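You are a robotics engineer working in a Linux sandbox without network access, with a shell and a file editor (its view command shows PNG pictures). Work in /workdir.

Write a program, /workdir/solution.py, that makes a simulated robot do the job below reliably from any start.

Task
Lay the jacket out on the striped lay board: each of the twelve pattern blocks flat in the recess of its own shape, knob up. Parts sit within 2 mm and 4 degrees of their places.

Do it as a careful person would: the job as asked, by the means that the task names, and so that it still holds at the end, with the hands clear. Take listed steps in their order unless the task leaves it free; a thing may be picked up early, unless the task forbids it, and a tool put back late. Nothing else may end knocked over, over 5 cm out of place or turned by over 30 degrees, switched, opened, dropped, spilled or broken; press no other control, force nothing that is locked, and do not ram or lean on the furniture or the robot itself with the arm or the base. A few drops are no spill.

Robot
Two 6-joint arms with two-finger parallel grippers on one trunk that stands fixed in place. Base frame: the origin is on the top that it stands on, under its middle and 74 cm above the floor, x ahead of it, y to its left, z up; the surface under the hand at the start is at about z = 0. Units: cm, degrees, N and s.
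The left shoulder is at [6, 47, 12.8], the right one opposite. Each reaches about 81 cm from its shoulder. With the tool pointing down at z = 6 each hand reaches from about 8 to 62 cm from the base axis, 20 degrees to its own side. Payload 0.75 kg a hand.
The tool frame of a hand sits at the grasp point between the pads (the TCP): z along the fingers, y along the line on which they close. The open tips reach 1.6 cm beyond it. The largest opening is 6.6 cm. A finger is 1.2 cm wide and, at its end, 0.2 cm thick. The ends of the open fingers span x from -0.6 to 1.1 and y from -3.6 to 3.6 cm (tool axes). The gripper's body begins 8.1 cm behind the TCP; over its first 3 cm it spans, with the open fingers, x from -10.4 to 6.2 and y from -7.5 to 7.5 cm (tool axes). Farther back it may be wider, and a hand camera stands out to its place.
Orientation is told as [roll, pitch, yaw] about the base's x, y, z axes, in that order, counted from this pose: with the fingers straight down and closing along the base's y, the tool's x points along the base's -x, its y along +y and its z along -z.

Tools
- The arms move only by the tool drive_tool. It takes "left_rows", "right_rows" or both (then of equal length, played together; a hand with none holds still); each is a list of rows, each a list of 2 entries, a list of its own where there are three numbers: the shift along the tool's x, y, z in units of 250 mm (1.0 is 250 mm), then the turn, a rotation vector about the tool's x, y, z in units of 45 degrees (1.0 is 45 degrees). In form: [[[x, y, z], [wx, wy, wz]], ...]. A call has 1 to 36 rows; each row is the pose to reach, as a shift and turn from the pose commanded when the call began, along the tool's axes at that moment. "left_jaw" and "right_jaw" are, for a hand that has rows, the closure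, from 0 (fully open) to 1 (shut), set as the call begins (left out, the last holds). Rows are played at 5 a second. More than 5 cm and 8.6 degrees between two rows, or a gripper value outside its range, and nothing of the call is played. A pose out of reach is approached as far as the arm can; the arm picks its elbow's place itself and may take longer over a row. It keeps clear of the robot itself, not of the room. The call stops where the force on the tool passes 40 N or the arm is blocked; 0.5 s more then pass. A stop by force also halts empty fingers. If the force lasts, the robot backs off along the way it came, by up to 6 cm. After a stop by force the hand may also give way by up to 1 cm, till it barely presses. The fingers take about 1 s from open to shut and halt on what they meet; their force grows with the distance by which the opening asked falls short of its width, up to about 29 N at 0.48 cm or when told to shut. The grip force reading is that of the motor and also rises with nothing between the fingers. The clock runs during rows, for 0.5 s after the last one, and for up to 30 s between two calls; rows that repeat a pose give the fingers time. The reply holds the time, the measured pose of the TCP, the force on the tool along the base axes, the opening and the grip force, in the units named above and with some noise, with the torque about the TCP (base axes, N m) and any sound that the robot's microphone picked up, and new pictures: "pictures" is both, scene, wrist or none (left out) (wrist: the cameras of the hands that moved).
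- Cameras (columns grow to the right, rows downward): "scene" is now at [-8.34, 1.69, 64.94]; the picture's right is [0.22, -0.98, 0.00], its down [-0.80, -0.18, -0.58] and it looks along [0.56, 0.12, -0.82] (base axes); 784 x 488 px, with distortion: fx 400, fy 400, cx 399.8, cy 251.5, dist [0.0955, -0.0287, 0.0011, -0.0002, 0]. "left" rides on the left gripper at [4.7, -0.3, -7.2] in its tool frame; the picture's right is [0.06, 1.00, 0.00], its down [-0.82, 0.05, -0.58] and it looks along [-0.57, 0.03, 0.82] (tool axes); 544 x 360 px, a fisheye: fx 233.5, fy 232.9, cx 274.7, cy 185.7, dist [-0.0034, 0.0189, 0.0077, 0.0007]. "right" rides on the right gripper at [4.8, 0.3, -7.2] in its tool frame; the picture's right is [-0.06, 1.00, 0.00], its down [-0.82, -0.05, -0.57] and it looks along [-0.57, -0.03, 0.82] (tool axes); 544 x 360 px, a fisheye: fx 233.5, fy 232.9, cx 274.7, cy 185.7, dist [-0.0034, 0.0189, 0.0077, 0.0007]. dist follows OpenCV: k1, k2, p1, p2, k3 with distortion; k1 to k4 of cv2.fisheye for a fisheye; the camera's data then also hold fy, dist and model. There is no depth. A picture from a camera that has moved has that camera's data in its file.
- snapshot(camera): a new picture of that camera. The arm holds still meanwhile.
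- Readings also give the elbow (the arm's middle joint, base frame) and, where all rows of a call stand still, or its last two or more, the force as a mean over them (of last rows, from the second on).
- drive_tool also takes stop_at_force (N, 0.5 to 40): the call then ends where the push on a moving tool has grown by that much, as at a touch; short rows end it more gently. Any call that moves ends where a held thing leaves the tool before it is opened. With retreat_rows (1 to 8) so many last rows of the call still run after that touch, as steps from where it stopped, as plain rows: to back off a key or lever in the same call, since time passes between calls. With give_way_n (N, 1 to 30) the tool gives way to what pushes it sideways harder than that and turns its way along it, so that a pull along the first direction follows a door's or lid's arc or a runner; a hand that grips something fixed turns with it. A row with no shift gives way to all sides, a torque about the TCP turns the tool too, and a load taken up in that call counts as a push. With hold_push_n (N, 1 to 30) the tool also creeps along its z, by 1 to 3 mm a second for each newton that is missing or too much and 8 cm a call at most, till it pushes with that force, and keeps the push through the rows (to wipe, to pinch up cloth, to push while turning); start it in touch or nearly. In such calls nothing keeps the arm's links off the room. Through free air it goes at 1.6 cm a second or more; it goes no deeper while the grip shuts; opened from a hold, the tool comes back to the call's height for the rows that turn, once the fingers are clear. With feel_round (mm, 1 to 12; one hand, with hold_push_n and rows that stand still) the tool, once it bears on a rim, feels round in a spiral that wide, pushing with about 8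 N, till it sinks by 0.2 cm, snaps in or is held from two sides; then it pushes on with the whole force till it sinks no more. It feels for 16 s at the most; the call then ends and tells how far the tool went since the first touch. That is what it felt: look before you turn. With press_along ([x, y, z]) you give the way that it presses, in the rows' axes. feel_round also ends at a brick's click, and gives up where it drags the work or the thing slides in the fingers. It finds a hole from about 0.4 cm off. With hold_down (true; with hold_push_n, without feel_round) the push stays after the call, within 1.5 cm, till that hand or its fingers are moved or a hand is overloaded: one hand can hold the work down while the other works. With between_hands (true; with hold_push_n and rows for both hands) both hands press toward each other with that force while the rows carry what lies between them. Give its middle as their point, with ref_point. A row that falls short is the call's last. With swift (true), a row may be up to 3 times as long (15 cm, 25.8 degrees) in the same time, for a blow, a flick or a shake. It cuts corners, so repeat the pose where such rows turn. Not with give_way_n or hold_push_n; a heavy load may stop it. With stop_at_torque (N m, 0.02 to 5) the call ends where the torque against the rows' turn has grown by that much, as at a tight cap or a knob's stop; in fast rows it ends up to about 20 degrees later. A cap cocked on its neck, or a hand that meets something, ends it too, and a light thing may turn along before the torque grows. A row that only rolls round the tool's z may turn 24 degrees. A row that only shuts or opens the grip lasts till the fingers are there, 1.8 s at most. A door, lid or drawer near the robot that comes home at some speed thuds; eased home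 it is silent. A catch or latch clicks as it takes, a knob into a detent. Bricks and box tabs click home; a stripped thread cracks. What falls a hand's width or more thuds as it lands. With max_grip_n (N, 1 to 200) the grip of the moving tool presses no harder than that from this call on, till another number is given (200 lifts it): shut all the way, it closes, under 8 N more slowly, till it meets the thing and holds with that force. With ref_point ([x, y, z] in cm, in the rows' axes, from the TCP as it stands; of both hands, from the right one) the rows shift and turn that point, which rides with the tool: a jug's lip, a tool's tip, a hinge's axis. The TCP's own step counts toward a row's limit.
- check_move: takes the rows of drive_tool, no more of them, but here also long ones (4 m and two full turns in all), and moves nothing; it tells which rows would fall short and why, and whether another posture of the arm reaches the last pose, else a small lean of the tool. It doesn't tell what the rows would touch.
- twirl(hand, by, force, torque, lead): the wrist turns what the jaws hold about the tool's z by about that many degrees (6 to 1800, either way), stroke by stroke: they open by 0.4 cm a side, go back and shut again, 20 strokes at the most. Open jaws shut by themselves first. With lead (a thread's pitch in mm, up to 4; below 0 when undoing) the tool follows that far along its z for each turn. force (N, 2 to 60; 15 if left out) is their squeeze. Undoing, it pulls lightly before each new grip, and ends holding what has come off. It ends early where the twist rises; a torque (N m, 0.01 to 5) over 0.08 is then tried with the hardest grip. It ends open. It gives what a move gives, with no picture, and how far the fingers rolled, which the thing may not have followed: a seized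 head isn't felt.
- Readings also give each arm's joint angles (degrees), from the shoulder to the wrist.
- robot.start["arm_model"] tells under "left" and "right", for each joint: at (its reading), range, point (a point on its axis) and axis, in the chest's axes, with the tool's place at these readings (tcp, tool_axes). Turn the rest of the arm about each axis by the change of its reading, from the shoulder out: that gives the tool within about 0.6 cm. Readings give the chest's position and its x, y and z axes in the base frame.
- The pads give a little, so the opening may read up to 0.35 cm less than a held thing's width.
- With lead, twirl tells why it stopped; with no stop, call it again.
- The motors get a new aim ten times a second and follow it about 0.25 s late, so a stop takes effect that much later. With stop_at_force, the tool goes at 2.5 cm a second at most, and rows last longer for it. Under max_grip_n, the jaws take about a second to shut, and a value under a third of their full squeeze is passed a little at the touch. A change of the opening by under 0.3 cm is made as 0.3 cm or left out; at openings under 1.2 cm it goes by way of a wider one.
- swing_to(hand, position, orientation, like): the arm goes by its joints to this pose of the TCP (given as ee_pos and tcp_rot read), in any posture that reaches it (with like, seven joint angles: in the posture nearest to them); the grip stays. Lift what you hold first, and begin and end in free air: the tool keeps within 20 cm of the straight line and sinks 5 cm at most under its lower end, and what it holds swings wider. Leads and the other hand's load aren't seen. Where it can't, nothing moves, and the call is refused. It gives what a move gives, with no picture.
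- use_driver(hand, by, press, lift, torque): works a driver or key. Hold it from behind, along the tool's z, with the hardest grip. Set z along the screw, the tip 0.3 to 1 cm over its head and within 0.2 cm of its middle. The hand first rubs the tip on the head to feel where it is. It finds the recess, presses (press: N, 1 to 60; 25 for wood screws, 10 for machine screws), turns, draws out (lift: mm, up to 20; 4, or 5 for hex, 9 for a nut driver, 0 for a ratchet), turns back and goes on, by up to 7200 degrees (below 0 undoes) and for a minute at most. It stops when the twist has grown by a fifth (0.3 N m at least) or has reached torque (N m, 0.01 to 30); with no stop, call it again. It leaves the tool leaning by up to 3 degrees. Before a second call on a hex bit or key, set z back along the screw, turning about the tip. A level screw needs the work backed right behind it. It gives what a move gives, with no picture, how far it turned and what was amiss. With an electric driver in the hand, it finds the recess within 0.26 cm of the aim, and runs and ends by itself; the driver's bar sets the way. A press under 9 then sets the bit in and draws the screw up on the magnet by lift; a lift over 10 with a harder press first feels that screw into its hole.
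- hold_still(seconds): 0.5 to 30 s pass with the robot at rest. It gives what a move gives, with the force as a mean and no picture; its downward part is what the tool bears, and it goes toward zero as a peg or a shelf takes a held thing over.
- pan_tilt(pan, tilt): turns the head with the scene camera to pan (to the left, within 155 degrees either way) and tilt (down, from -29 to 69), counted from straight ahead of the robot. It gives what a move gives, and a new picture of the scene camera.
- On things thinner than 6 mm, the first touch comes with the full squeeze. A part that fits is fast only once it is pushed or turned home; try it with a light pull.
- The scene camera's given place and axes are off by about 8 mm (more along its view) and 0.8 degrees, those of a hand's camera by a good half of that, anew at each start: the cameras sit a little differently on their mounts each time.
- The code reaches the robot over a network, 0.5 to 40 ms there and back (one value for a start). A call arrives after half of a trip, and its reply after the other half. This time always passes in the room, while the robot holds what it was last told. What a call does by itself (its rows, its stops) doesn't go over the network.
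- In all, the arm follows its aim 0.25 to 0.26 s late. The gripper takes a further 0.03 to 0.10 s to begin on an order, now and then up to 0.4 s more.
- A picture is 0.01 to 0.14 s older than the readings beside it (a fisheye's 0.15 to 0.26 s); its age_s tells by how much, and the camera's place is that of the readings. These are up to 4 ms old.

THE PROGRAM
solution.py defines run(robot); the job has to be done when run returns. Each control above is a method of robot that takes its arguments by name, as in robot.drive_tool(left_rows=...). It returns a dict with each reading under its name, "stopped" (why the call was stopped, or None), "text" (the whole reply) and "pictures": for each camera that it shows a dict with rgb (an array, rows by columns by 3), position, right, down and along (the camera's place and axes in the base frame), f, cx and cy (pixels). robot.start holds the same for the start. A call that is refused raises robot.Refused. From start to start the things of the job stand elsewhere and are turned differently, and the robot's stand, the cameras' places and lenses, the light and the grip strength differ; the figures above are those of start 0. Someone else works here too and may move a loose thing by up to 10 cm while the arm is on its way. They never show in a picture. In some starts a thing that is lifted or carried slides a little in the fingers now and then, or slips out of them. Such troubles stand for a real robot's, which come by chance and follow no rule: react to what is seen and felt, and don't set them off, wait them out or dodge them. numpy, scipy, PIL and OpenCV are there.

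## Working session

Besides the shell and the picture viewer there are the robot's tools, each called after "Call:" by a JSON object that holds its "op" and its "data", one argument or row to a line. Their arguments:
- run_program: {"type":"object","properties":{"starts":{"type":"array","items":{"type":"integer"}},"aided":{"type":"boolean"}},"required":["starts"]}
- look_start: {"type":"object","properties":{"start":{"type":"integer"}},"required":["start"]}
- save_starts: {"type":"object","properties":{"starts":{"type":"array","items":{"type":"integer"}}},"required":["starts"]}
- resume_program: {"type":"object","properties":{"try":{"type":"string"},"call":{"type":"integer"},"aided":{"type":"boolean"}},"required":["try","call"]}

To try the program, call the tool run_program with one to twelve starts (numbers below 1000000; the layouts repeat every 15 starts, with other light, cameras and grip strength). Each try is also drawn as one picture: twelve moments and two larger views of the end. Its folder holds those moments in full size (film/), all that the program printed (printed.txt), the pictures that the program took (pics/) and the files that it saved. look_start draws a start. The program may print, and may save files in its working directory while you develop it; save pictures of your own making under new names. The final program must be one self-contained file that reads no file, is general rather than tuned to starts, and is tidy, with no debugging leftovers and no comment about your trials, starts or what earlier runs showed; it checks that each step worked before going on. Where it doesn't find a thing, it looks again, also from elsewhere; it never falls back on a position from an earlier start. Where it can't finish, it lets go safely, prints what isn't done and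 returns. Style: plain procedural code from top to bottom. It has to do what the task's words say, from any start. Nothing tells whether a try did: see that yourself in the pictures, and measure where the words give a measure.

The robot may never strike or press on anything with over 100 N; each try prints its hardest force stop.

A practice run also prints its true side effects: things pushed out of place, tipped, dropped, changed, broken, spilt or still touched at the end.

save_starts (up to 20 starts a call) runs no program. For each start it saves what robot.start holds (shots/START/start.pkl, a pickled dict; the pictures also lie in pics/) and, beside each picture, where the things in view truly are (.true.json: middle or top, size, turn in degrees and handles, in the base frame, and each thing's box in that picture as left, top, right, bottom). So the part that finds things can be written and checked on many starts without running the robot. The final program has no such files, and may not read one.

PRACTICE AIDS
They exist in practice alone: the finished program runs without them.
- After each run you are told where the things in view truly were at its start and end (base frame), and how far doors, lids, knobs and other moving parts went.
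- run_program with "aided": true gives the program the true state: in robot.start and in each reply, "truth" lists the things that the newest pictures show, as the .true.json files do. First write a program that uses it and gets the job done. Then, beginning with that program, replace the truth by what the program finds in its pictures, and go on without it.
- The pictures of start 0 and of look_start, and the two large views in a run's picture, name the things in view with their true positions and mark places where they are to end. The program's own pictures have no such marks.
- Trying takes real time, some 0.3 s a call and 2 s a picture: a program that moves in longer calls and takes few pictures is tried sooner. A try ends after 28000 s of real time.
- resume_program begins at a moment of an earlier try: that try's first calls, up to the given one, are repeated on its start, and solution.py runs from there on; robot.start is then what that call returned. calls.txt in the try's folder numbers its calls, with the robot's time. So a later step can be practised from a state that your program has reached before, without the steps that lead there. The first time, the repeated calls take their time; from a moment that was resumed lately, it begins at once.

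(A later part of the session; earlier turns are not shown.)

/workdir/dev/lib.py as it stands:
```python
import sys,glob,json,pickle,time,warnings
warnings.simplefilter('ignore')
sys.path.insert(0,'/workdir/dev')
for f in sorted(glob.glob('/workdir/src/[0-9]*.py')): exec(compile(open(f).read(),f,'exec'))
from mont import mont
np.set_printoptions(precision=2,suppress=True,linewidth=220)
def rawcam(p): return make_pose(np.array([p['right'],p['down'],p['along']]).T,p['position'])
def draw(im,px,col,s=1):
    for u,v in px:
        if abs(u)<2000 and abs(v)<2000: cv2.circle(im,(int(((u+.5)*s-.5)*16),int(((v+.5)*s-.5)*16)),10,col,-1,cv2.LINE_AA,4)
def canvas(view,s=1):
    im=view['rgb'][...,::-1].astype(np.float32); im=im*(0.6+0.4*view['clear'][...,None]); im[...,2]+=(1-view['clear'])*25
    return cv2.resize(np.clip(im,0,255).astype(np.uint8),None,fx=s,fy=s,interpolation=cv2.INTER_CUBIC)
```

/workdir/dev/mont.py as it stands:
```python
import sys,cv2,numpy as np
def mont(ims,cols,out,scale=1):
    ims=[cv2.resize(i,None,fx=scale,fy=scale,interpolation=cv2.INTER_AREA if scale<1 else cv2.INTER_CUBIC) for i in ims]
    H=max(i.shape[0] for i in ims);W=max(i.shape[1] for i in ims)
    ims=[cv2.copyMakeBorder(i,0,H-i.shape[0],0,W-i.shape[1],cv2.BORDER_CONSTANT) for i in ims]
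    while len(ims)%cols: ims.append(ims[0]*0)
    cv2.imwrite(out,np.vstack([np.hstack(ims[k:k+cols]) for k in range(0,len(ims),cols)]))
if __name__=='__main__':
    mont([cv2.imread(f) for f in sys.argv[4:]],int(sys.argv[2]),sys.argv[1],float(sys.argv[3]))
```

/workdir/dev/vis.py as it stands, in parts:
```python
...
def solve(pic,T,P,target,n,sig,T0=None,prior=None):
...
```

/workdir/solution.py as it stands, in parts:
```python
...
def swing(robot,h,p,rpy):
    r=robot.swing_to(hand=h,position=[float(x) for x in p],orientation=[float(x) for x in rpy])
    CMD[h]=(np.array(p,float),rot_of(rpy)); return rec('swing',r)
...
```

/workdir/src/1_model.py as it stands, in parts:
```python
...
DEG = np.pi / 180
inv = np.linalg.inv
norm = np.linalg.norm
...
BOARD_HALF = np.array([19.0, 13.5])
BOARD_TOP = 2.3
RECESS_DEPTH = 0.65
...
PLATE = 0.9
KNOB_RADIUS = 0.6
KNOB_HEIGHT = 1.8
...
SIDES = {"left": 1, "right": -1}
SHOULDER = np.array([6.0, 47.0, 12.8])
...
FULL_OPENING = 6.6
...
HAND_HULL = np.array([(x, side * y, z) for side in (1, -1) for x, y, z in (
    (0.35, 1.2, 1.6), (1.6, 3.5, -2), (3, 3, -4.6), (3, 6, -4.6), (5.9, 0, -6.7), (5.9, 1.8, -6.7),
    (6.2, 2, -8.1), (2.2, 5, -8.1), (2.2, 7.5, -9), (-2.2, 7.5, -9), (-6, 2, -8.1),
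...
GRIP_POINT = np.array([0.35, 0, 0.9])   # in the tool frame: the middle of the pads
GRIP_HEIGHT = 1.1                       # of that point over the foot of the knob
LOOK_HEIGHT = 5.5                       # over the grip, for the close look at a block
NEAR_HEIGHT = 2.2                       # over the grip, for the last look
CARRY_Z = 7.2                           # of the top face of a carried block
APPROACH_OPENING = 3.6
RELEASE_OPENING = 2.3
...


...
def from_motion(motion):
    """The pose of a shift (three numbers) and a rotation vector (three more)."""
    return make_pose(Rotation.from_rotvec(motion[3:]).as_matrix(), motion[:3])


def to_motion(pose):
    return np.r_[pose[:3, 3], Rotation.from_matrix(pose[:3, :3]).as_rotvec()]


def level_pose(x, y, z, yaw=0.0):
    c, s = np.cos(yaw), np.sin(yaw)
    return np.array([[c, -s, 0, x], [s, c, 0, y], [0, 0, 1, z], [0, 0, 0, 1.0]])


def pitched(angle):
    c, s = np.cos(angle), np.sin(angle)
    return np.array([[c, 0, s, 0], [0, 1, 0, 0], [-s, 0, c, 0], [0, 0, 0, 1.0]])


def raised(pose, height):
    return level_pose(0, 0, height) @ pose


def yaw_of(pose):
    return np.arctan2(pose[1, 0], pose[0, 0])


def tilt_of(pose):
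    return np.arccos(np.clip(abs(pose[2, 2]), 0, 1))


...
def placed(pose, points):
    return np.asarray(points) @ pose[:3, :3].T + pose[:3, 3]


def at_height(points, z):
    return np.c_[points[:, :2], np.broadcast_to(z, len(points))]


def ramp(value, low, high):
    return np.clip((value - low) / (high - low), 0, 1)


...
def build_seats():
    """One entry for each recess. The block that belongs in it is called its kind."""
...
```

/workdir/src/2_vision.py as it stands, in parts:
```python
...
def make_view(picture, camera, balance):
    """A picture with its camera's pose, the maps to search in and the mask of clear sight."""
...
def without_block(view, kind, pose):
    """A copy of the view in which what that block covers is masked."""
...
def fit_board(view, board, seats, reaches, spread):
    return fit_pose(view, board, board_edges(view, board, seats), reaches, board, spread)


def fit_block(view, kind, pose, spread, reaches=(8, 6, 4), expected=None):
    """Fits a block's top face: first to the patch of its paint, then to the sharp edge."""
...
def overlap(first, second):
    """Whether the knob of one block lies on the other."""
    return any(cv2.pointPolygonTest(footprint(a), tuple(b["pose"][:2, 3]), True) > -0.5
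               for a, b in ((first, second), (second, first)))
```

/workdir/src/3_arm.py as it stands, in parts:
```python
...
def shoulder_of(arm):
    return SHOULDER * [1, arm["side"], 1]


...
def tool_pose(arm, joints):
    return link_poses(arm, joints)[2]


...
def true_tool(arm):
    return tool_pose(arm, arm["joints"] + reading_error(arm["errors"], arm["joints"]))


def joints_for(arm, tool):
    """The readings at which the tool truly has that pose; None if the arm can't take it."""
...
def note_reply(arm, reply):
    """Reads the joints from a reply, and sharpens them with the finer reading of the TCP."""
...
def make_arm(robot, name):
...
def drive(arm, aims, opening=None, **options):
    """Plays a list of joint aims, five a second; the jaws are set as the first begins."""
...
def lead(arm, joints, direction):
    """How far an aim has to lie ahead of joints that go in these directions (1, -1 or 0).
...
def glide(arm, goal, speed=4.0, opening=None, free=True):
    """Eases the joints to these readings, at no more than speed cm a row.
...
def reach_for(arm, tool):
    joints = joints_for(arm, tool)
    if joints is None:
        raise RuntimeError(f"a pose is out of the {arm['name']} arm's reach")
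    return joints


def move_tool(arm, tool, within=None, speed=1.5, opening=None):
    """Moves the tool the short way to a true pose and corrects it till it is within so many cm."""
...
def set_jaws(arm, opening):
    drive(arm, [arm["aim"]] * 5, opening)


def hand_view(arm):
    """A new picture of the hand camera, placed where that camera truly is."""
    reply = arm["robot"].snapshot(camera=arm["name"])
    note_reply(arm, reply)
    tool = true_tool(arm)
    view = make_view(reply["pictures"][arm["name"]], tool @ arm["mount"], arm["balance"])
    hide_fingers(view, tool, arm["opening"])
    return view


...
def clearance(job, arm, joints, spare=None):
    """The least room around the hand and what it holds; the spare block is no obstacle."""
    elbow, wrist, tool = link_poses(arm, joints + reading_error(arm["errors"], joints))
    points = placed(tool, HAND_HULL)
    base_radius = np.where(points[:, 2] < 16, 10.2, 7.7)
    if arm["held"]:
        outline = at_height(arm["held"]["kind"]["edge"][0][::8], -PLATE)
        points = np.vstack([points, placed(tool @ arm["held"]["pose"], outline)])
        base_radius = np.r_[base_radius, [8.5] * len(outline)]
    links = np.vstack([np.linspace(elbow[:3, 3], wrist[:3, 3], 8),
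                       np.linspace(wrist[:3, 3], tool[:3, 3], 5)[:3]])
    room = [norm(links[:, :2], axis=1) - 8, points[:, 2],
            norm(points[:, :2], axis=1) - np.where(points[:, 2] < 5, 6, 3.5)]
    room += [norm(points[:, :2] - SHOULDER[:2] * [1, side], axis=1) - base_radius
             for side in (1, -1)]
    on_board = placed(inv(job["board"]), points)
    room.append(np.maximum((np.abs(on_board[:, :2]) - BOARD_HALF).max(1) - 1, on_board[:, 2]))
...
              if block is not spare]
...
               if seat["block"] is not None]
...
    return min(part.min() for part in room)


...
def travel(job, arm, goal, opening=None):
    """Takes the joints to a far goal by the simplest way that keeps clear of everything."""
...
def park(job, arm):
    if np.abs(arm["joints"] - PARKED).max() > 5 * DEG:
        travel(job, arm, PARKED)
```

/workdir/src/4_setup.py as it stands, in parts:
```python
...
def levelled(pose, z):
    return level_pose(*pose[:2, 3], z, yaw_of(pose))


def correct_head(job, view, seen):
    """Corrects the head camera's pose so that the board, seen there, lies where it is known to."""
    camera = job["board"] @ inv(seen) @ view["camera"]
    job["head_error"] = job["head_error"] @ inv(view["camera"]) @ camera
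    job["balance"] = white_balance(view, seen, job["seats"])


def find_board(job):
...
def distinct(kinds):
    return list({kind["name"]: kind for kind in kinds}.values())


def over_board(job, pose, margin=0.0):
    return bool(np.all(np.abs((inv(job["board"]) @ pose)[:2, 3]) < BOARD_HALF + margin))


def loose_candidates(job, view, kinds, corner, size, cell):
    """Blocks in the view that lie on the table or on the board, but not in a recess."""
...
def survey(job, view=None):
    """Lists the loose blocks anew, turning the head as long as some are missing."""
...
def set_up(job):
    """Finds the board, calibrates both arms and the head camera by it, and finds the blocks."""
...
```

```bash
cd /workdir && ls src && python3 - <<'E'
s=open('src/3_arm.py').read()
s=s.replace('''    knobs = [block["pose"] for block in job["loose"] if block is not spare]
    knobs += [job["board"] @ seat["block"] for seat in job["seats"] if seat["block"] is not None]
    for knob in knobs:
        room.append(np.maximum(norm(points[:, :2] - knob[:2, 3], axis=1) - 2,
                               points[:, 2] - knob[2, 3] - KNOB_HEIGHT))
''','''    blocks = [(block["pose"], block["kind"]["radius"]) for block in job["loose"]
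              if block is not spare]
    blocks += [(job["board"] @ seat["block"], 0) for seat in job["seats"]
               if seat["block"] is not None]
    for pose, radius in blocks:
        aside, above = norm(points[:, :2] - pose[:2, 3], axis=1), points[:, 2] - pose[2, 3]
        room += [np.maximum(aside - 1.4, above - KNOB_HEIGHT), np.maximum(aside - radius, above + 0.3)]
''')
open('src/3_arm.py','w').write(s)
s=open('src/1_model.py').read()
s=s.replace('(0.35, 2, 1.6), (1.6','(0.35, 1.2, 1.6), (1.6')
open('src/1_model.py','w').write(s)
s=open('src/4_setup.py').read()
s=s.replace('''    correct_head(job, view, seen)
    survey(job)
''','''    correct_head(job, view, seen)
    survey(job)
    corners = at_height(BOARD_HALF * [(-1, -1), (1, -1), (1, 1), (-1, 1)], 0)
    standing = ([block["pose"][:3, 3] for block in job["loose"]] + list(placed(job["board"], corners))
                + [shoulder_of(arm) for arm in job["arms"]])
    job["table"] = cv2.convexHull(np.float32(standing)[:, :2])
''')
open('src/4_setup.py','w').write(s)
E
cat > src/5_plan.py <<'E'


# ---------------------------------------------------------------- planning

def grip_pose(heading, tilt):
    """The tool in the frame of the block that it holds, leaning about its closing line."""
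    return level_pose(0, 0, GRIP_HEIGHT, heading) @ pitched(np.pi - tilt) @ level_pose(*-GRIP_POINT)


def grip_choices(kind, most_tilt):
    """Grips with their costs, the best first: upright, and closing along the block's length."""
    choices = [(tilt + 1.8 * kind["radius"] * np.cos(heading * DEG) ** 2, heading, tilt)
               for tilt in range(0, most_tilt + 1, 4) for heading in range(0, 360, 10)]
    return [(cost, grip_pose(heading * DEG, tilt * DEG)) for cost, heading, tilt in sorted(choices)]


def posture_cost(job, arm, tool, lift, spare):
    """How awkward it is to hold the tool there and so much higher; infinite if it can't be."""
    cost = 0
    postures = [joints_for(arm, pose) for pose in (tool, raised(tool, lift))]
    for joints in postures:
        if joints is None:
            return np.inf
        _, shoulder, elbow, roll, pitch, spin = joints / DEG
        if shoulder > 78.5 or elbow < 13 or abs(roll) > 80 or not 10 < pitch < 119 or abs(spin) > 162:
            return np.inf
        cost += (0.25 * max(0, 40 - elbow) + 0.1 * max(0, abs(roll) - 40)
                 + 0.25 * max(0, 30 - pitch) + 0.1 * max(0, abs(spin) - 130))
    room = [clearance(job, arm, joints, spare) for joints in postures]
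    return cost + 5 * max(0, 2.5 - room[1]) if min(room) > 0.5 else np.inf


def plan_carry(job, arm, block, goal, most_tilt):
    """The best grip with which the arm takes the block where it lies and sets it at the goal."""
    best = {"cost": np.inf}
    for cost, grip in grip_choices(block["kind"], most_tilt):
        if cost >= best["cost"]:
            break
        cost += posture_cost(job, arm, block["pose"] @ grip, LOOK_HEIGHT, block)
        if cost < best["cost"]:
            cost += posture_cost(job, arm, goal @ grip, CARRY_Z - goal[2, 3], block)
        if cost < best["cost"]:
            best = {"cost": cost, "arm": arm, "block": block, "grip": grip, "goal": goal, "seat": None}
    return best


def open_seats(job, kind):
    return [seat for seat in job["seats"]
            if seat["block"] is None and seat["kind"]["name"] == kind["name"]]


def plan_seating(job, block):
    """The best way for either arm to take the block straight to its recess."""
    plans = [{"cost": np.inf}]
    for arm in job["arms"]:
        if tilt_needed(arm, block["pose"]) <= MOST_SEATING_TILT:
            for seat in open_seats(job, block["kind"]):
                for pose in seat["poses"]:
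                    plan = plan_carry(job, arm, block, job["board"] @ pose, MOST_SEATING_TILT)
                    cost = plan["cost"] + (0 if arm is job["working"] else 8)
                    plans.append(dict(plan, cost=cost, seat=seat, seat_pose=pose))
    return min(plans, key=lambda plan: plan["cost"])


def tilt_needed(arm, pose):
    """About how many degrees the tool has to lean outward to reach that far."""
    return np.interp(norm(pose[:2, 3] - shoulder_of(arm)[:2]), (52, 58, 66, 78, 80), (0, 3, 27, 60, 200))


def hardship(job, kind, pose):
    """How far the tool must lean to take a block from there to its recess."""
    return min(max(tilt_needed(arm, pose), tilt_needed(arm, job["board"] @ seat["poses"][0]))
               + 0.2 * tilt_needed(arm, pose)
               for arm in job["arms"] for seat in open_seats(job, kind))


def lies_free(job, block, pose):
    """Whether the block could lie there: on the table and apart from everything else."""
    points = placed(pose, block["kind"]["edge"][0][::5])
    beside = (np.abs(placed(inv(job["board"]), points)[:, :2]) - BOARD_HALF).max(1)
    if cv2.pointPolygonTest(job["table"], tuple(pose[:2, 3]), True) < 0 or beside.min() < 2:
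        return False
    if any(norm(points[:, :2] - SHOULDER[:2] * [abs(side), side], axis=1).min() < radius
           for side, radius in ((1, 14), (-1, 14), (0, 9))):
        return False
    for other in job["loose"]:
        if other is not block:
            others = placed(other["pose"], other["kind"]["edge"][0][::5])
            if norm(points[:, None, :2] - others[:, :2], axis=2).min() < 2.5:
                return False
    return True


def plan_shift(job, block):
    """A way to lay the block on a free spot of the table from which it is easier to seat."""
    kind, here = block["kind"], block["pose"]
    spots = [level_pose(x, y, PLATE) for x in range(8, 72, 3) for y in range(-45, 46, 3)]
    spots = [(hardship(job, kind, spot) + 0.1 * norm(spot[:2, 3] - here[:2, 3]), spot)
             for spot in spots if not over_board(job, spot, 3)]
    arms = [arm for arm in job["arms"] if tilt_needed(arm, here) <= MOST_TILT]
    nearer = None
    for _, spot in sorted(spots, key=lambda entry: entry[0]):
        if nearer and hardship(job, kind, spot) > MOST_SEATING_TILT:
            break
        for arm in arms:
            if any(tilt_needed(arm, a) > tilt_needed(arm, b) + 38 for a, b in ((here, spot), (spot, here))) and tilt_needed(arm, here) > 44:
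                continue
            bearing = [np.arctan2(*(pose[:2, 3] - shoulder_of(arm)[:2])[::-1]) for pose in (here, spot)]
            for turn in (0, 60, -60, 120, -120, 180)[:1 if tilt_needed(arm, here) > 20 else 6]:
                goal = spot @ level_pose(0, 0, 0, yaw_of(here) + bearing[1] - bearing[0] + turn * DEG)
                if not lies_free(job, block, goal):
                    continue
                plan = plan_carry(job, arm, block, goal, MOST_TILT)
                if plan["cost"] == np.inf:
                    continue
                block["pose"] = goal
                seatable = plan_seating(job, block)["cost"] < np.inf
                block["pose"] = here
                if seatable:
                    return plan
                if not nearer and hardship(job, kind, spot) < hardship(job, kind, here) - 8:
                    nearer = plan
    return nearer


def plan_next(job):
    """What to do next: seat the easiest block, or else shift one that no arm can seat."""
    blocks = [block for block in job["loose"] if job["tries"].get(block["kind"]["name"], 0) < MOST_TRIES]
    plans = [plan_seating(job, block) for block in blocks]
    plans = [plan for plan in plans if plan["cost"] < np.inf]
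    if plans:
        return min(plans, key=lambda plan: plan["cost"] - 40 * plan["block"].get("seen", 0)
                   - 100 * over_board(job, plan["block"]["pose"])
                   + 25 * job["tries"].get(plan["block"]["kind"]["name"], 0))
    for block in sorted(blocks, key=lambda block: hardship(job, block["kind"], block["pose"])):
        plan = plan_shift(job, block)
        if plan:
            return plan
    return None
E
python3 - <<'E'
s=open('/workdir/src/1_model.py').read()
s=s.replace('''RELEASE_OPENING = 2.3
''','''RELEASE_OPENING = 2.3
MOST_SEATING_TILT = 32                  # degrees that the tool may lean over the board
MOST_TILT = 60                          # and to fetch a far block
MOST_TRIES = 6                          # failed tries after which a block is left
''')
open('/workdir/src/1_model.py','w').write(s)
E
cat > dev/tplan.py <<'E'
exec(open('/workdir/dev/lib.py').read())
class Rb: pass
KN={1:0,4:1,2:2,3:3,5:4,10:5,6:6,9:7,7:8,8:9,11:10,12:11}
FL={2,5,9,4,11,12}
def truth_job(i,rng=None):
    s=pickle.load(open(f'/workdir/shots/{i}/start.pkl','rb')); rb=Rb(); rb.start=s
    tr=json.load(open(f'/workdir/shots/{i}/pics/000_scene.true.json')); tr=tr if isinstance(tr,list) else tr['things']
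    job={'robot':rb,'seats':build_seats(),'arms':[make_arm(rb,n) for n in SIDES],'tries':{},'working':None,'loose':[]}
    job['board']=level_pose(*tr[0]['centre'][:2],BOARD_TOP,tr[0]['yaw']*DEG)
    for k in range(1,13):
        kind=job['seats'][KN[k]]['kind']; o=kind['outline']; c=(o.max(0)+o.min(0))/2
        job['loose'].append({'kind':kind,'pose':level_pose(*tr[k]['centre'][:2],PLATE,(tr[k]['yaw']+180*(k in FL))*DEG)@level_pose(-c[0],-c[1],0)})
    corners = at_height(BOARD_HALF * [(-1, -1), (1, -1), (1, 1), (-1, 1)], 0)
    job['table']=cv2.convexHull(np.float32([b['pose'][:3,3] for b in job['loose']]+list(placed(job['board'],corners))+[shoulder_of(a) for a in job['arms']])[:,:2])
    return job
if __name__=='__main__':
  for i in map(int,sys.argv[1:]):
    job=truth_job(i); out=[]; t0=time.time(); tm=0
    for a in job['arms']: a['errors'][:6]=np.random.default_rng(i).normal(0,1.2,6)*DEG
    for n in range(25):
        if not job['loose']: break
        t1=time.time(); p=plan_next(job); tm=max(tm,time.time()-t1)
        if not p: out.append('STUCK %s'%[(b['kind']['name'],b['pose'][:2,3]) for b in job['loose']]); break
        b=p['block']; job['working']=p['arm']; nm=b['kind']['name']
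        out.append('%s%s:%s t%d h%d%s'%(nm[0],nm.split()[1][:2],p['arm']['name'][0],round(tilt_of(p['grip'])/DEG),round(np.arctan2(-p['grip'][0,1],p['grip'][1,1])/DEG),'' if p['seat'] else ' SHIFT %s'%p['goal'][:2,3]))
        if p['seat']: p['seat']['block']=p['seat_pose']; job['loose']=[x for x in job['loose'] if x is not b]
        else: b['pose']=p['goal']
    print(i,'%.0fs max %.0f'%(time.time()-t0,tm),' | '.join(out),flush=True)
E
export OMP_NUM_THREADS=1 OPENBLAS_NUM_THREADS=1; (timeout 500 python3 dev/tplan.py 0 1 2 3 4 5 6 7 > /tmp/a.txt 2>&1 & timeout 500 python3 dev/tplan.py 8 9 10 11 12 13 14 > /tmp/b.txt 2>&1; wait); cat /tmp/a.txt /tmp/b.txt
```

```text
1_model.py
2_vision.py
3_arm.py
4_setup.py
Traceback (most recent call last):
  File "/workdir/dev/tplan.py", line 18, in <module>
    job=truth_job(i); out=[]; t0=time.time(); tm=0
  File "/workdir/dev/tplan.py", line 14, in truth_job
    job['table']=cv2.convexHull(np.float32([b['pose'][:3,3] for b in job['loose']]+list(placed(job['board'],corners))+[shoulder_of(a) for a in job['arms']])[:,:2])
                 ~~~~~~~~~~~~~~^^^^^^^^^^^^^^^^^^^^^^^^^^^^^^^^^^^^^^^^^^^^^^^^^^^^^^^^^^^^^^^^^^^^^^^^^^^^^^^^^^^^^^^^^^^^^^^^^^^^^^^^^^^^^^^^^^^^^^^^^^^^^^^^^^^^
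cv2.error: OpenCV(4.12.0) /io/opencv/modules/imgproc/src/convhull.cpp:143: error: (-215:Assertion failed) total >= 0 && (depth == CV_32F || depth == CV_32S) in function 'convexHull'

Traceback (most recent call last):
  File "/workdir/dev/tplan.py", line 18, in <module>
    job=truth_job(i); out=[]; t0=time.time(); tm=0
  File "/workdir/dev/tplan.py", line 14, in truth_job
    job['table']=cv2.convexHull(np.float32([b['pose'][:3,3] for b in job['loose']]+list(placed(job['board'],corners))+[shoulder_of(a) for a in job['arms']])[:,:2])
                 ~~~~~~~~~~~~~~^^^^^^^^^^^^^^^^^^^^^^^^^^^^^^^^^^^^^^^^^^^^^^^^^^^^^^^^^^^^^^^^^^^^^^^^^^^^^^^^^^^^^^^^^^^^^^^^^^^^^^^^^^^^^^^^^^^^^^^^^^^^^^^^^^^^
cv2.error: OpenCV(4.12.0) /io/opencv/modules/imgproc/src/convhull.cpp:143: error: (-215:Assertion failed) total >= 0 && (depth == CV_32F || depth == CV_32S) in function 'convexHull'
```

```bash
cd /workdir && ls src && sed -i 's/cv2.convexHull(np.float32(standing)\[:, :2\])/cv2.convexHull(np.float32([point[:2] for point in standing]))/' src/4_setup.py && sed -i "s/for a in job\['arms'\]\])\[:,:2\])/for a in job['arms']])[:,:2].copy())/" dev/tplan.py && grep -n convexHull src/*.py dev/tplan.py | cut -c1-220
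export OMP_NUM_THREADS=1 OPENBLAS_NUM_THREADS=1; (timeout 500 python3 dev/tplan.py 0 1 2 3 4 5 6 7 > /tmp/a.txt 2>&1 & timeout 500 python3 dev/tplan.py 8 9 10 11 12 13 14 > /tmp/b.txt 2>&1; wait); cat /tmp/a.txt /tmp/b.txt
```

```text
1_model.py
2_vision.py
3_arm.py
4_setup.py
5_plan.py
src/2_vision.py:73:    hide(view, cv2.convexHull(pixels.astype(np.float32))[:, 0], 1)
src/4_setup.py:183:    job["table"] = cv2.convexHull(np.float32([point[:2] for point in standing]))
dev/tplan.py:14:    job['table']=cv2.convexHull(np.float32([b['pose'][:3,3] for b in job['loose']]+list(placed(job['board'],corners))+[shoulder_of(a) for a in job['arms']])[:,:2].copy())
0 5s max 1 gba:l t0 h-90 | tco:l t0 h90 | tsl:l t0 h90 | gfo:l t0 h-90 | gun:r t0 h-90 | tpo:r t4 h100 | tfo:r t16 h140 | tbe:l t20 h130 | tun:l t24 h-30 | gsl:r t28 h50 | tba:r t24 h150 | tpo:l t48 h-30 SHIFT [ 47. -15.] | tpo:r t0 h90
1 5s max 1 tbe:r t0 h-90 | gsl:r t0 h-90 | tun:l t0 h90 | tpo:l t0 h-80 | tsl:l t0 h120 | gba:l t12 h80 | gun:r t0 h110 | tba:r t8 h-100 | gfo:l t16 h100 | tpo:r t28 h-130 | tfo:r t32 h-120 | tco:r t48 h60 SHIFT [32. 21.] | tco:l t0 h80
2 6s max 1 tba:r t0 h90 | gun:r t0 h90 | tfo:r t0 h80 | gsl:r t4 h90 | gfo:l t0 h-90 | tun:l t0 h-90 | tpo:l t16 h-70 | tco:l t28 h-100 | tsl:l t32 h-70 | gba:l t24 h-150 | tpo:r t44 h-90 SHIFT [ 56. -15.] | tpo:r t8 h-80 | tbe:r t56 h-90 SHIFT [41. 21.] | tbe:l t4 h-90
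3 9s max 1 tsl:l t0 h-90 | tpo:l t0 h90 | gba:l t0 h-80 | tco:l t0 h100 | tun:l t12 h90 | tpo:l t8 h-90 | tfo:l t20 h100 | gfo:l t16 h40 | gun:r t32 h100 | gsl:r t28 h130 | tbe:l t32 h-20 SHIFT [53. 24.] | tbe:l t0 h90 | tba:r t0 h-90 SHIFT [14. -3.] | tba:l t0 h100
4 6s max 1 tba:r t0 h-90 | gsl:r t0 h90 | tfo:r t0 h80 | tun:l t0 h90 | tsl:l t8 h-110 | tbe:r t12 h40 | gun:r t16 h-130 | tco:r t32 h-90 | gfo:l t24 h-130 | gba:l t32 h-150 | tpo:l t28 h10 SHIFT [53. 27.] | tpo:l t0 h90 | tpo:r t60 h10 SHIFT [26. 27.] | tpo:l t0 h-90
5 6s max 2 gba:l t0 h-90 | gfo:l t0 h-90 | gun:r t0 h90 | gsl:r t0 h90 | tfo:r t0 h70 | tba:r t0 h-90 | tco:r t0 h-100 | tpo:r t0 h100 | tbe:r t12 h-120 | tsl:l t24 h-20 | tun:l t32 h-10 | tpo:l t32 h-100 SHIFT [14. -9.] | tpo:r t0 h-80
6 4s max 1 tfo:r t0 h90 | gun:r t0 h90 | tpo:r t0 h-90 | gfo:l t0 h-90 | tun:l t0 h-90 | gba:l t4 h-90 | gsl:r t8 h100 | tpo:l t16 h-30 | tsl:l t28 h-80 | tba:r t28 h100 | tco:r t32 h40 SHIFT [ 50. -21.] | tco:r t0 h90 | tbe:l t48 h-70 SHIFT [ 29. -24.] | tbe:r t0 h90
7 6s max 1 gba:l t0 h90 | gfo:l t0 h90 | gun:r t0 h90 | gsl:r t0 h90 | tpo:r t0 h-90 | tbe:r t0 h-90 | tba:r t0 h-90 | tco:r t12 h80 | tsl:l t0 h-90 | tfo:r t12 h110 | tun:l t48 h-110 SHIFT [ 47. -15.] | tun:r t0 h90 | tpo:l t48 h-20 SHIFT [ 47. -15.] | tpo:r t0 h90
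8 5s max 1 tfo:r t0 h90 | gun:r t0 h90 | tba:r t0 h90 | gfo:l t0 h-90 | tun:l t0 h-90 | gba:l t0 h-110 | tco:l t8 h-80 | gsl:r t12 h80 | tpo:r t12 h-80 | tbe:r t28 h50 | tsl:l t28 h-70 | tpo:l t28 h110 SHIFT [47. 15.] | tpo:l t12 h-20
9 6s max 1 tsl:l t0 h90 | tco:l t0 h90 | gba:l t0 h-110 | gfo:l t4 h90 | gsl:r t0 h-90 | tpo:l t0 h-100 | tun:l t0 h80 | gun:r t16 h-100 | tba:r t20 h-110 | tpo:r t24 h10 | tfo:l t32 h-80 | tbe:l t56 h50 SHIFT [ 47. -15.] | tbe:r t0 h110
10 39s max 35 tba:r t0 h-90 | tbe:r t0 h90 | tpo:r t0 h-90 | gsl:r t0 h120 | gun:r t8 h-90 | tsl:l t0 h110 | tun:l t12 h100 | tfo:r t8 h-90 | tco:r t16 h140 | gfo:r t32 h150 | gba:l t48 h-90 SHIFT [ 14. -27.] | gba:r t0 h-70 | tpo:l t32 h-20 SHIFT [47. 15.] | tpo:l t0 h-50
11 7s max 1 tfo:r t0 h-90 | tbe:r t0 h90 | gun:r t0 h-90 | tba:r t0 h-90 | tpo:r t20 h90 | tpo:r t20 h-30 | gfo:l t16 h70 | gba:l t24 h120 | tsl:l t24 h30 | gsl:r t24 h-160 | tco:l t48 h-140 SHIFT [ 47. -15.] | tco:r t0 h-90 | tun:r t36 h90 SHIFT [ 50. -21.] | tun:r t0 h90
12 9s max 1 gba:l t0 h-90 | gfo:l t0 h90 | tsl:l t0 h-90 | tun:l t12 h60 | tpo:r t8 h-70 | gsl:r t12 h100 | gun:r t8 h60 | tfo:r t8 h110 | tbe:r t20 h-20 | tba:r t28 h130 | tpo:l t32 h20 | tco:l t40 h-90 SHIFT [50. 15.] | tco:l t0 h-90
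13 12s max 2 gun:l t0 h90 | tfo:l t0 h100 | tpo:l t0 h-90 | tpo:r t0 h90 | tbe:r t0 h90 | tco:r t0 h90 | tun:r t0 h-90 | tsl:r t16 h-130 | gfo:r t20 h-120 | tba:l t20 h140 | gsl:l t28 h100 | gba:r t0 h90 SHIFT [ 8. -9.] | gba:l t8 h20
14 9s max 1 gba:l t0 h-90 | tpo:l t0 h90 | tco:l t0 h90 | gfo:l t0 h90 | tun:l t0 h-90 | tsl:l t0 h-90 | tbe:l t0 h90 | tfo:l t16 h-80 | gun:r t16 h130 | tpo:r t24 h90 | gsl:r t28 h140 | tba:r t48 h160 SHIFT [47. 15.] | tba:l t0 h90
```

```bash
cd /workdir && cat > src/6_work.py <<'E'


# ---------------------------------------------------------------- taking a block

def refit_block(view, kind, pose, spread):
    """Fits a block close to the pose where it should be, or freely if that is clearly better."""
    close = fit_block(view, kind, pose, spread)
    free = fit_block(view, kind, pose, [0.6] * 3 + [8 * DEG] * 3, (20, 14, 10, 7, 5, 4))
    dbg("   fit", kind["name"], close["count"], "%.2f" % close["share"], show6(inv(pose) @ close["pose"]), "| free", free["count"], "%.2f" % free["share"], show6(inv(pose) @ free["pose"]))  # DBG
    overlay(view, kind, close["pose"])  # DBG
    return free if free["count"] > 1.15 * close["count"] + 5 else close


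def identify(job, view, block):
    """Corrects kind and pose of a block from a close view. Tells whether it was found."""
    kinds = distinct([seat["kind"] for seat in job["seats"] if seat["block"] is None
                      and seat["kind"]["paint"] == block["kind"]["paint"]])
    middle = block["pose"][:2, 3]
    fits = []
    for found in loose_candidates(job, view, kinds, middle - 20, (40, 40), 0.2):
        same = found["kind"]["name"] == block["kind"]["name"]
        apart = norm(found["pose"][:2, 3] - middle)
        taken = any(overlap(found, other) for other in job["loose"] if other is not block)
        if len(fits) < 4 and found["rank"] > 0.2 and (apart < 4 or same and not taken):
            fit = refit_block(view, found["kind"], found["pose"], LYING_SPREAD)
            fits.append(dict(fit, kind=found["kind"], rank=found["rank"] + fit["share"]))
    best = max(fits, key=lambda fit: fit["rank"], default=None)
    if best is None or best["share"] < 0.55:
        return False
    if best["kind"]["name"] != block["kind"]["name"]:
        namesakes = [other for other in job["loose"] if other["kind"]["name"] == best["kind"]["name"]]
        if len(namesakes) == len(open_seats(job, best["kind"])):
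            min(namesakes, key=lambda other: other["score"])["kind"] = block["kind"]
    block.update(kind=best["kind"], pose=best["pose"], score=best["rank"], seen=1)
    return True


def still_there(before, after, distance):
    change = to_motion(inv(before) @ after)
    return norm(change[:3]) < distance and norm(change[3:]) < 8 * distance * DEG


def holds_knob(arm):
    return abs(arm["opening"] - 2 * KNOB_RADIUS + 0.1) < 0.35


def take(job, plan):
    """Looks at the block and takes it by its knob. False if the plan no longer fits it."""
    arm, block, grip = plan["arm"], plan["block"], plan["grip"]
    kind, planned = block["kind"], block["pose"]
    travel(job, arm, reach_for(arm, raised(planned @ grip, LOOK_HEIGHT)), FULL_OPENING)
    if not identify(job, hand_view(arm), block):
        raise RuntimeError(f"the {kind['name']} isn't where it was seen")
    dbg("  look", block["kind"]["name"], show(block["pose"]), "moved", show6(inv(planned) @ block["pose"]))  # DBG
    if (block["kind"]["name"] != kind["name"] or not still_there(planned, block["pose"], 2.5)
            or any(joints_for(arm, raised(block["pose"] @ grip, z)) is None for z in (0, LOOK_HEIGHT))):
        return False

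    near = NEAR_HEIGHT + 2 * ramp(tilt_of(grip), 30 * DEG, 55 * DEG)
    move_tool(arm, raised(block["pose"] @ grip, near), 0.25, opening=APPROACH_OPENING)
    fit = refit_block(hand_view(arm), kind, block["pose"], LYING_SPREAD)
    if fit["share"] < 0.5 or not still_there(block["pose"], fit["pose"], 0.7):
        move_tool(arm, raised(block["pose"] @ grip, LOOK_HEIGHT))
        return False
    block["pose"] = fit["pose"]
    move_tool(arm, block["pose"] @ grip, 0.12, speed=0.8)
    dbg("  at grip", show6(inv(block["pose"] @ grip) @ true_tool(arm)))  # DBG

    set_jaws(arm, 0)
    if not holds_knob(arm):
        raise RuntimeError(f"the fingers missed the knob of the {kind['name']}")
    held = inv(true_tool(arm)) @ block["pose"]
    held[1, 3] = 0
    arm["held"] = {"kind": kind, "pose": held, "from": block["pose"]}
    job["loose"] = [other for other in job["loose"] if other is not block]
    move_tool(arm, raised(true_tool(arm), max(2, CARRY_Z - block["pose"][2, 3])))
    dbg("  lifted", arm["opening"], arm["reply"][arm["name"] + "_grasp_force"])  # DBG
    return True


def check_hold(arm):
    if not holds_knob(arm):
        name, arm["held"] = arm["held"]["kind"]["name"], None
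        raise RuntimeError(f"the {name} slipped out of the fingers")


def look_at_held(arm):
    """Measures how the block sits in the fingers. Gives the view with the block masked."""
    view, held = hand_view(arm), arm["held"]
    check_hold(arm)
    tool = true_tool(arm)
    fit = refit_block(view, held["kind"], tool @ held["pose"], HELD_SPREAD)
    if fit["share"] < 0.4:
        raise RuntimeError(f"the {held['kind']['name']} doesn't show in the fingers")
    held["pose"] = inv(tool) @ fit["pose"]
    return without_block(view, held["kind"], fit["pose"])


def held_pose(arm):
    return true_tool(arm) @ arm["held"]["pose"]


def move_held(arm, pose, within=None, speed=1.0):
    move_tool(arm, pose @ inv(arm["held"]["pose"]), within, speed)


def carry(job, arm, goal):
    """Carries the held block to high above the goal."""
    check_hold(arm)
    above = raised(goal, CARRY_Z - goal[2, 3])
    travel(job, arm, reach_for(arm, above @ inv(arm["held"]["pose"])))


def let_go(arm):
    """Takes the load off the fingers, opens them and rises straight."""
    drive(arm, [arm["joints"] + lead(arm, arm["joints"], np.zeros(6))] * 2)
    set_jaws(arm, RELEASE_OPENING)
    arm["held"] = None
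    move_tool(arm, raised(true_tool(arm), 2.2), speed=0.7)
    move_tool(arm, raised(true_tool(arm), 2.3), opening=FULL_OPENING)


def lay_down(job, arm, goal):
    """Lays the held block on the table."""
    carry(job, arm, goal)
    look_at_held(arm)
    kind = arm["held"]["kind"]
    move_held(arm, raised(goal, 0.8), 0.2)
    bear_down(arm, goal, 0.25)
    job["loose"].append({"kind": kind, "pose": levelled(held_pose(arm), PLATE), "score": 2})
    let_go(arm)


# ---------------------------------------------------------------- seating a block

def sight_seat(job, arm, board):
    """Measures the held block and the board in one picture. Gives the board's pose."""
    view = look_at_held(arm)
    fit = fit_board(view, board, job["seats"], (12, 8, 5, 4, 3, 2, 2), [0.4] * 3 + [0.7 * DEG] * 3)
    dbg("   board", fit["count"], "%.2f" % fit["share"], show6(inv(board) @ fit["pose"]))  # DBG
    overlay_board(view, fit["pose"], job["seats"])  # DBG
    if fit["share"] < 0.5 or fit["count"] < 40:
        raise RuntimeError("the board isn't where it was seen")
    return fit["pose"]


def bear_down(arm, pose, depth):
    """Aims the held block so far below a pose that it will come to bear on what is there."""
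    glide(arm, reach_for(arm, raised(pose, -depth) @ inv(arm["held"]["pose"])), 0.35, free=False)


def stir(arm, pose, radius, turn):
    """Lets the wrist move the bearing block along a widening spiral about the pose."""
    joints = reach_for(arm, raised(pose, -BEARING) @ inv(arm["held"]["pose"]))
    back = inv(tool_pose(arm, joints) @ arm["held"]["pose"])
    slopes = np.array([to_motion(back @ tool_pose(arm, joints + 1e-4 * unit) @ arm["held"]["pose"])
                       for unit in np.eye(6)[3:]]).T[[0, 1, 5]] / 1e-4
    phase = np.arange(1, 31) * 2 * np.pi / 7
    size = np.linspace(0.3, 1, len(phase))
    shifts = size * [radius * np.cos(phase), radius * np.sin(phase), turn * np.sin(0.61 * phase)]
    wrist = np.vstack([np.zeros(3), np.linalg.solve(slopes, shifts).T])
    aims = []
    for before, after in zip(wrist, wrist[1:]):
        step = joints + np.r_[0, 0, 0, after]
        step += lead(arm, step, np.r_[0, 0, 0, np.sign(after - before)])
        aims.append(np.r_[arm["aim"][:3], step[3:]])
    drive(arm, aims + [np.r_[arm["aim"][:3], (joints + lead(arm, joints, np.zeros(6)))[3:]]])


def seat_block(job, arm, seat, seat_pose):
    """Lines the held block up over its recess and eases it in. Tells whether it went in."""
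    board = job["board"]
    carry(job, arm, board @ seat_pose)
    board = sight_seat(job, arm, board)
    for attempt in range(4):
        for _ in range(3):
            move_held(arm, raised(board @ seat_pose, RECESS_DEPTH + HOVER), 0.07)
            board = sight_seat(job, arm, board)
            miss = to_motion(inv(board @ seat_pose) @ held_pose(arm))
            dbg("  hover miss", show6(inv(board @ seat_pose) @ held_pose(arm)))  # DBG
            if norm(miss[:2]) < 0.15 and norm(miss[3:]) < 1.2 * DEG:
                break
        goal = board @ seat_pose
        on_top = raised(goal, RECESS_DEPTH)
        move_held(arm, raised(on_top, 0.15), 0.06, speed=0.35)
        dbg("  low miss", show6(inv(goal) @ held_pose(arm)))  # DBG
        bear_down(arm, on_top, BEARING)
        dbg("  bearing", show6(inv(goal) @ held_pose(arm)), force(arm))  # DBG
        for radius, turn in ((0.2, 0.4), (0.35, 1.0)):
            if (inv(on_top) @ held_pose(arm))[2, 3] < -0.2:
                break
            stir(arm, on_top, radius, turn * DEG)
            dbg("  stirred", show6(inv(goal) @ held_pose(arm)), force(arm))  # DBG
        if (inv(on_top) @ held_pose(arm))[2, 3] < -0.2:
            bear_down(arm, goal, BEARING)
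            dbg("  pressed", show6(inv(goal) @ held_pose(arm)), force(arm))  # DBG
        board = sight_seat(job, arm, board)
        miss = to_motion(inv(board @ seat_pose) @ held_pose(arm))
        dbg("  result", attempt, show6(inv(board @ seat_pose) @ held_pose(arm)))  # DBG
        if lies_in(seat["kind"], miss):
            let_go(arm)
            return True
    return False


def lies_in(kind, miss):
    """Whether a block that is so far off its seated pose lies flat in the recess."""
    corners = placed(from_motion(miss), at_height(kind["outline"], 0))
    return norm(miss[:2]) < 0.17 and corners[:, 2].max() < 0.25


def confirm_seated(job, arm, seat, seat_pose):
    """Measures the released block against the board, and books it as seated if it lies flat."""
    view, kind = hand_view(arm), seat["kind"]
    board = fit_board(without_block(view, kind, job["board"] @ seat_pose), job["board"], job["seats"],
                      (12, 8, 5, 4, 3, 2, 2), [0.4] * 3 + [0.7 * DEG] * 3)["pose"]
    fit = refit_block(view, kind, board @ seat_pose, [0.1, 0.1, 0.2, 1.5 * DEG, 1.5 * DEG, 1 * DEG])
    miss = to_motion(inv(board @ seat_pose) @ fit["pose"])
    dbg("  confirm", show6(from_motion(miss)))  # DBG
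    if fit["share"] < 0.5 or not lies_in(kind, miss):
        raise RuntimeError(f"the {kind['name']} doesn't lie flat in its recess")
    flat = fit_block(view, kind, board @ seat_pose, [0.05, 0.05, 0.005, 0.001, 0.001, 0.5 * DEG], ())
    dbg("  seated at", show6(inv(board @ seat_pose) @ flat["pose"]))  # DBG
    seat["block"] = levelled(inv(board) @ flat["pose"], PLATE - RECESS_DEPTH)


# ---------------------------------------------------------------- the job

def carry_out(job, plan):
    arm = plan["arm"]
    if job["working"] not in (None, arm) and job["working"] is not arm:
        park(job, job["working"])
    job["working"] = arm
    if not take(job, plan):
        return
    if plan["seat"] is None:
        lay_down(job, arm, plan["goal"])
    elif seat_block(job, arm, plan["seat"], plan["seat_pose"]):
        confirm_seated(job, arm, plan["seat"], plan["seat_pose"])
    else:
        raise RuntimeError(f"the {plan['block']['kind']['name']} doesn't go into its recess")


def recover(job):
    """Gets the working hand free and empty, and takes stock of the table anew."""
    arm = job["working"]
    if arm["held"] and holds_knob(arm):
        move_tool(arm, raised(true_tool(arm), max(0.5, CARRY_Z - held_pose(arm)[2, 3])))
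        swing(arm, arm["aim"])
        lay_down(job, arm, arm["held"]["from"])
    else:
        arm["held"] = None
        set_jaws(arm, max(arm["opening"], RELEASE_OPENING))
        move_tool(arm, raised(true_tool(arm), max(0.5, 9 - true_tool(arm)[2, 3])))
        swing(arm, arm["aim"])
    park(job, arm)
    survey(job)


def run(robot):
    robot = Recorder(robot)  # DBG
    job = {"robot": robot, "arms": [make_arm(robot, name) for name in SIDES], "working": None,
           "seats": build_seats(), "loose": [], "tries": {}, "head_error": np.eye(4),
           "balance": np.ones(3)}
    set_up(job)
    for _ in range(30):
        plan = plan_next(job)
        if plan is None:
            break
        name = plan["block"]["kind"]["name"]
        dbg("PLAN", name, plan["arm"]["name"], "tilt %d heading %d" % (round(tilt_of(plan["grip"]) / DEG), round(np.arctan2(-plan["grip"][0, 1], plan["grip"][1, 1]) / DEG)), "seat" if plan["seat"] else "shift", show(plan["block"]["pose"]), "->", show(plan["goal"]))  # DBG
        try:
            carry_out(job, plan)
        except RuntimeError as trouble:
            print(f"Trying again: {trouble}.")
            job["tries"][name] = job["tries"].get(name, 0) + 1
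            recover(job)
        if DBG_STOP(job): break  # DBG
    for arm in job["arms"]:
        park(job, arm)
E
python3 - <<'E'
s=open('/workdir/src/6_work.py').read()
s=s.replace('''    if job["working"] not in (None, arm) and job["working"] is not arm:''','''    if job["working"] is not None and job["working"] is not arm:''')
open('/workdir/src/6_work.py','w').write(s)
s=open('/workdir/src/1_model.py').read()
s=s.replace('''APPROACH_OPENING''','''HOVER = 0.5                             # over the board, for lining a block up
BEARING = 0.4                           # the aim lies so far below what a block bears on
APPROACH_OPENING''')
s=s.replace('''MOST_TRIES = 6                          # failed tries after which a block is left
''','''MOST_TRIES = 6                          # failed tries after which a block is left

# The doubt about a block's pose, along and about its axes.
LYING_SPREAD = [1, 1, 0.2, 0.6 * DEG, 0.6 * DEG, 8 * DEG]
HELD_SPREAD = [0.15, 0.15, 0.08, 0.8 * DEG, 0.8 * DEG, 3 * DEG]
''')
open('/workdir/src/1_model.py','w').write(s)
E
cat > dev/dbg.py <<'E'


# ---------------------------------------------------------------- debugging aids
import pickle, time
np.set_printoptions(precision=2, suppress=True, linewidth=220)
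DBG = {"n": 0, "clock": 0, "draw": False, "pics": []}
def dbg(*a): print("[%d %.0fs]" % (DBG["n"], DBG["clock"]), *a, flush=True)
def show(T): return "(%.2f %.2f %.2f yaw %.1f tilt %.1f)" % (*T[:3, 3], yaw_of(T) / DEG, tilt_of(T) / DEG)
def show6(T):
    m = to_motion(T); return "<%.1f %.1f %.1f mm %.2f %.2f %.2f>" % (*(10 * m[:3]), *(m[3:] / DEG))
def force(arm): return "F", arm["reply"].get(arm["name"] + "_mean force", arm["reply"][arm["name"] + "_ft_force"])
def overlay(view, kind, pose): pass
def overlay_board(view, pose, seats): pass
def DBG_STOP(job): return sum(job["tries"].values()) >= STOP_TRIES or sum(s["block"] is not None for s in job["seats"]) >= STOP_SEATED
class Recorder:
    def __init__(self, robot):
        self.robot, self.start, self.Refused = robot, robot.start, robot.Refused
        self.file = None if getattr(robot, "replay", False) else open("calls.pkl", "wb"); self.keep("start", {}, robot.start)
    def keep(self, name, kw, reply):
        if self.file is None: return
        slim = dict(reply); slim["pictures"] = {k: {a: b for a, b in p.items() if a != "rgb"} for k, p in reply.get("pictures", {}).items()}
        pickle.dump((name, kw, slim), self.file); self.file.flush()
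    def __getattr__(self, name):
        def call(**kw):
            reply = getattr(self.robot, name)(**kw)
            DBG["n"] += 1; DBG["clock"] = reply.get("clock", DBG["clock"]); self.keep(name, kw, reply)
            if reply["stopped"] or "short" in reply["text"]: dbg("!!", reply["stopped"], [l for l in reply["text"].split("\n") if "short" in l])
            for l in reply["text"].split("\n"):
                if "sound" in l or "heard" in l: dbg("!!", l)
            return reply
        return call
E
cat > dev/build.py <<'E'
import sys,glob,re
src=''.join(open(f).read() for f in sorted(glob.glob('/workdir/src/[0-9]*.py')))
if sys.argv[1]=='final':
    src=''.join(l for l in src.splitlines(True) if not l.rstrip().endswith('# DBG'))
else:
    src+=open('/workdir/dev/dbg.py').read()+'STOP_TRIES, STOP_SEATED = %s, %s\n'%(sys.argv[2] if len(sys.argv)>2 else 99,sys.argv[3] if len(sys.argv)>3 else 99)
compile(src,'solution.py','exec'); open('/workdir/solution.py','w').write(src); print(len(src.splitlines()),'lines')
E
python3 dev/build.py dev 2 4
```

```text
1407 lines
```

Call:
{"op": "run_program", "data": {
  "starts": [0]
}}

```text
start 0: the program crashed; ended at 6 s after 5 calls; force stops 0; side effects: none; picture: runs/006_start0/film.png
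truly, at the start (base frame, cm): lay board middle [27.0, 2.1, 1.2], turned -93.0 degrees; forepart block middle [29.1, -28.5, 1.4], turned 146.0 degrees; backpart block middle [52.4, 21.1, 1.4], turned -90.0 degrees; backpart block middle [43.5, -31.5, 1.4], turned 90.0 degrees; forepart block middle [17.3, 33.5, 1.4], turned 91.0 degrees; sleeve block middle [37.5, 32.2, 1.4], turned 14.0 degrees; undersleeve block middle [62.5, -36.5, 1.4], turned -154.0 degrees; collar block middle [58.7, 37.5, 1.4], turned 27.0 degrees; belt block middle [54.5, 7.7, 1.4], turned 174.0 degrees; undersleeve block middle [65.1, 23.7, 1.4], turned 166.0 degrees; sleeve block middle [65.0, -18.0, 1.4], turned 1.0 degrees; pocket block middle [53.1, -13.8, 1.4], turned 100.0 degrees; pocket block middle [69.7, 16.0, 1.4], turned 176.0 degrees
truly, at the end (base frame, cm): lay board middle [27.0, 2.1, 1.2], turned -93.0 degrees; forepart block middle [29.1, -28.5, 1.4], turned 146.0 degrees; backpart block middle [52.4, 21.1, 1.4], turned -90.0 degrees; backpart block middle [43.5, -31.5, 1.4], turned 90.0 degrees; forepart block middle [17.3, 33.5, 1.4], turned 91.0 degrees; sleeve block middle [37.5, 32.2, 1.4], turned 14.0 degrees; undersleeve block middle [62.5, -36.5, 1.4], turned -154.0 degrees; collar block middle [58.7, 37.5, 1.4], turned 27.0 degrees; belt block middle [54.5, 7.7, 1.4], turned 174.0 degrees; undersleeve block middle [65.1, 23.7, 1.4], turned 166.0 degrees; sleeve block middle [65.0, -18.0, 1.4], turned 1.0 degrees; pocket block middle [53.1, -13.8, 1.4], turned 100.0 degrees; pocket block middle [69.7, 16.0, 1.4], turned 176.0 degrees
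Traceback (most recent call last):
  File "solution.py", line 1360, in run
    set_up(job)
    ~~~~~~^^^^^
  File "solution.py", line 946, in set_up
    if measure_mount(arm):
       ~~~~~~~~~~~~~^^^^^
  File "solution.py", line 860, in measure_mount
    view = dict(hand_view(arm), camera=arm["mount"])
                ~~~~~~~~~^^^^^
  File "solution.py", line 708, in hand_view
    note_reply(arm, reply)
    ~~~~~~~~~~^^^^^^^^^^^^
  File "solution.py", line 598, in note_reply
    told = np.array(reply[name + "_joint angles"]) * DEG
                    ~~~~~^^^^^^^^^^^^^^^^^^^^^^^^
KeyError: 'left_joint angles'
```

```bash
cd /workdir && python3 - <<'E'
s=open('src/3_arm.py').read()
s=s.replace('''    reply = arm["robot"].snapshot(camera=arm["name"])
    note_reply(arm, reply)
    tool = true_tool(arm)
    view = make_view(reply["pictures"][arm["name"]], tool @ arm["mount"], arm["balance"])
''','''    drive(arm, [arm["aim"]], pictures="wrist")
    tool = true_tool(arm)
    view = make_view(arm["reply"]["pictures"][arm["name"]], tool @ arm["mount"], arm["balance"])
''')
open('src/3_arm.py','w').write(s)
E
python3 dev/build.py dev 2 4; wc -l src/*
```

```text
1406 lines
  222 src/1_model.py
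  313 src/2_vision.py
  237 src/3_arm.py
  183 src/4_setup.py
  139 src/5_plan.py
  280 src/6_work.py
 1374 total
```

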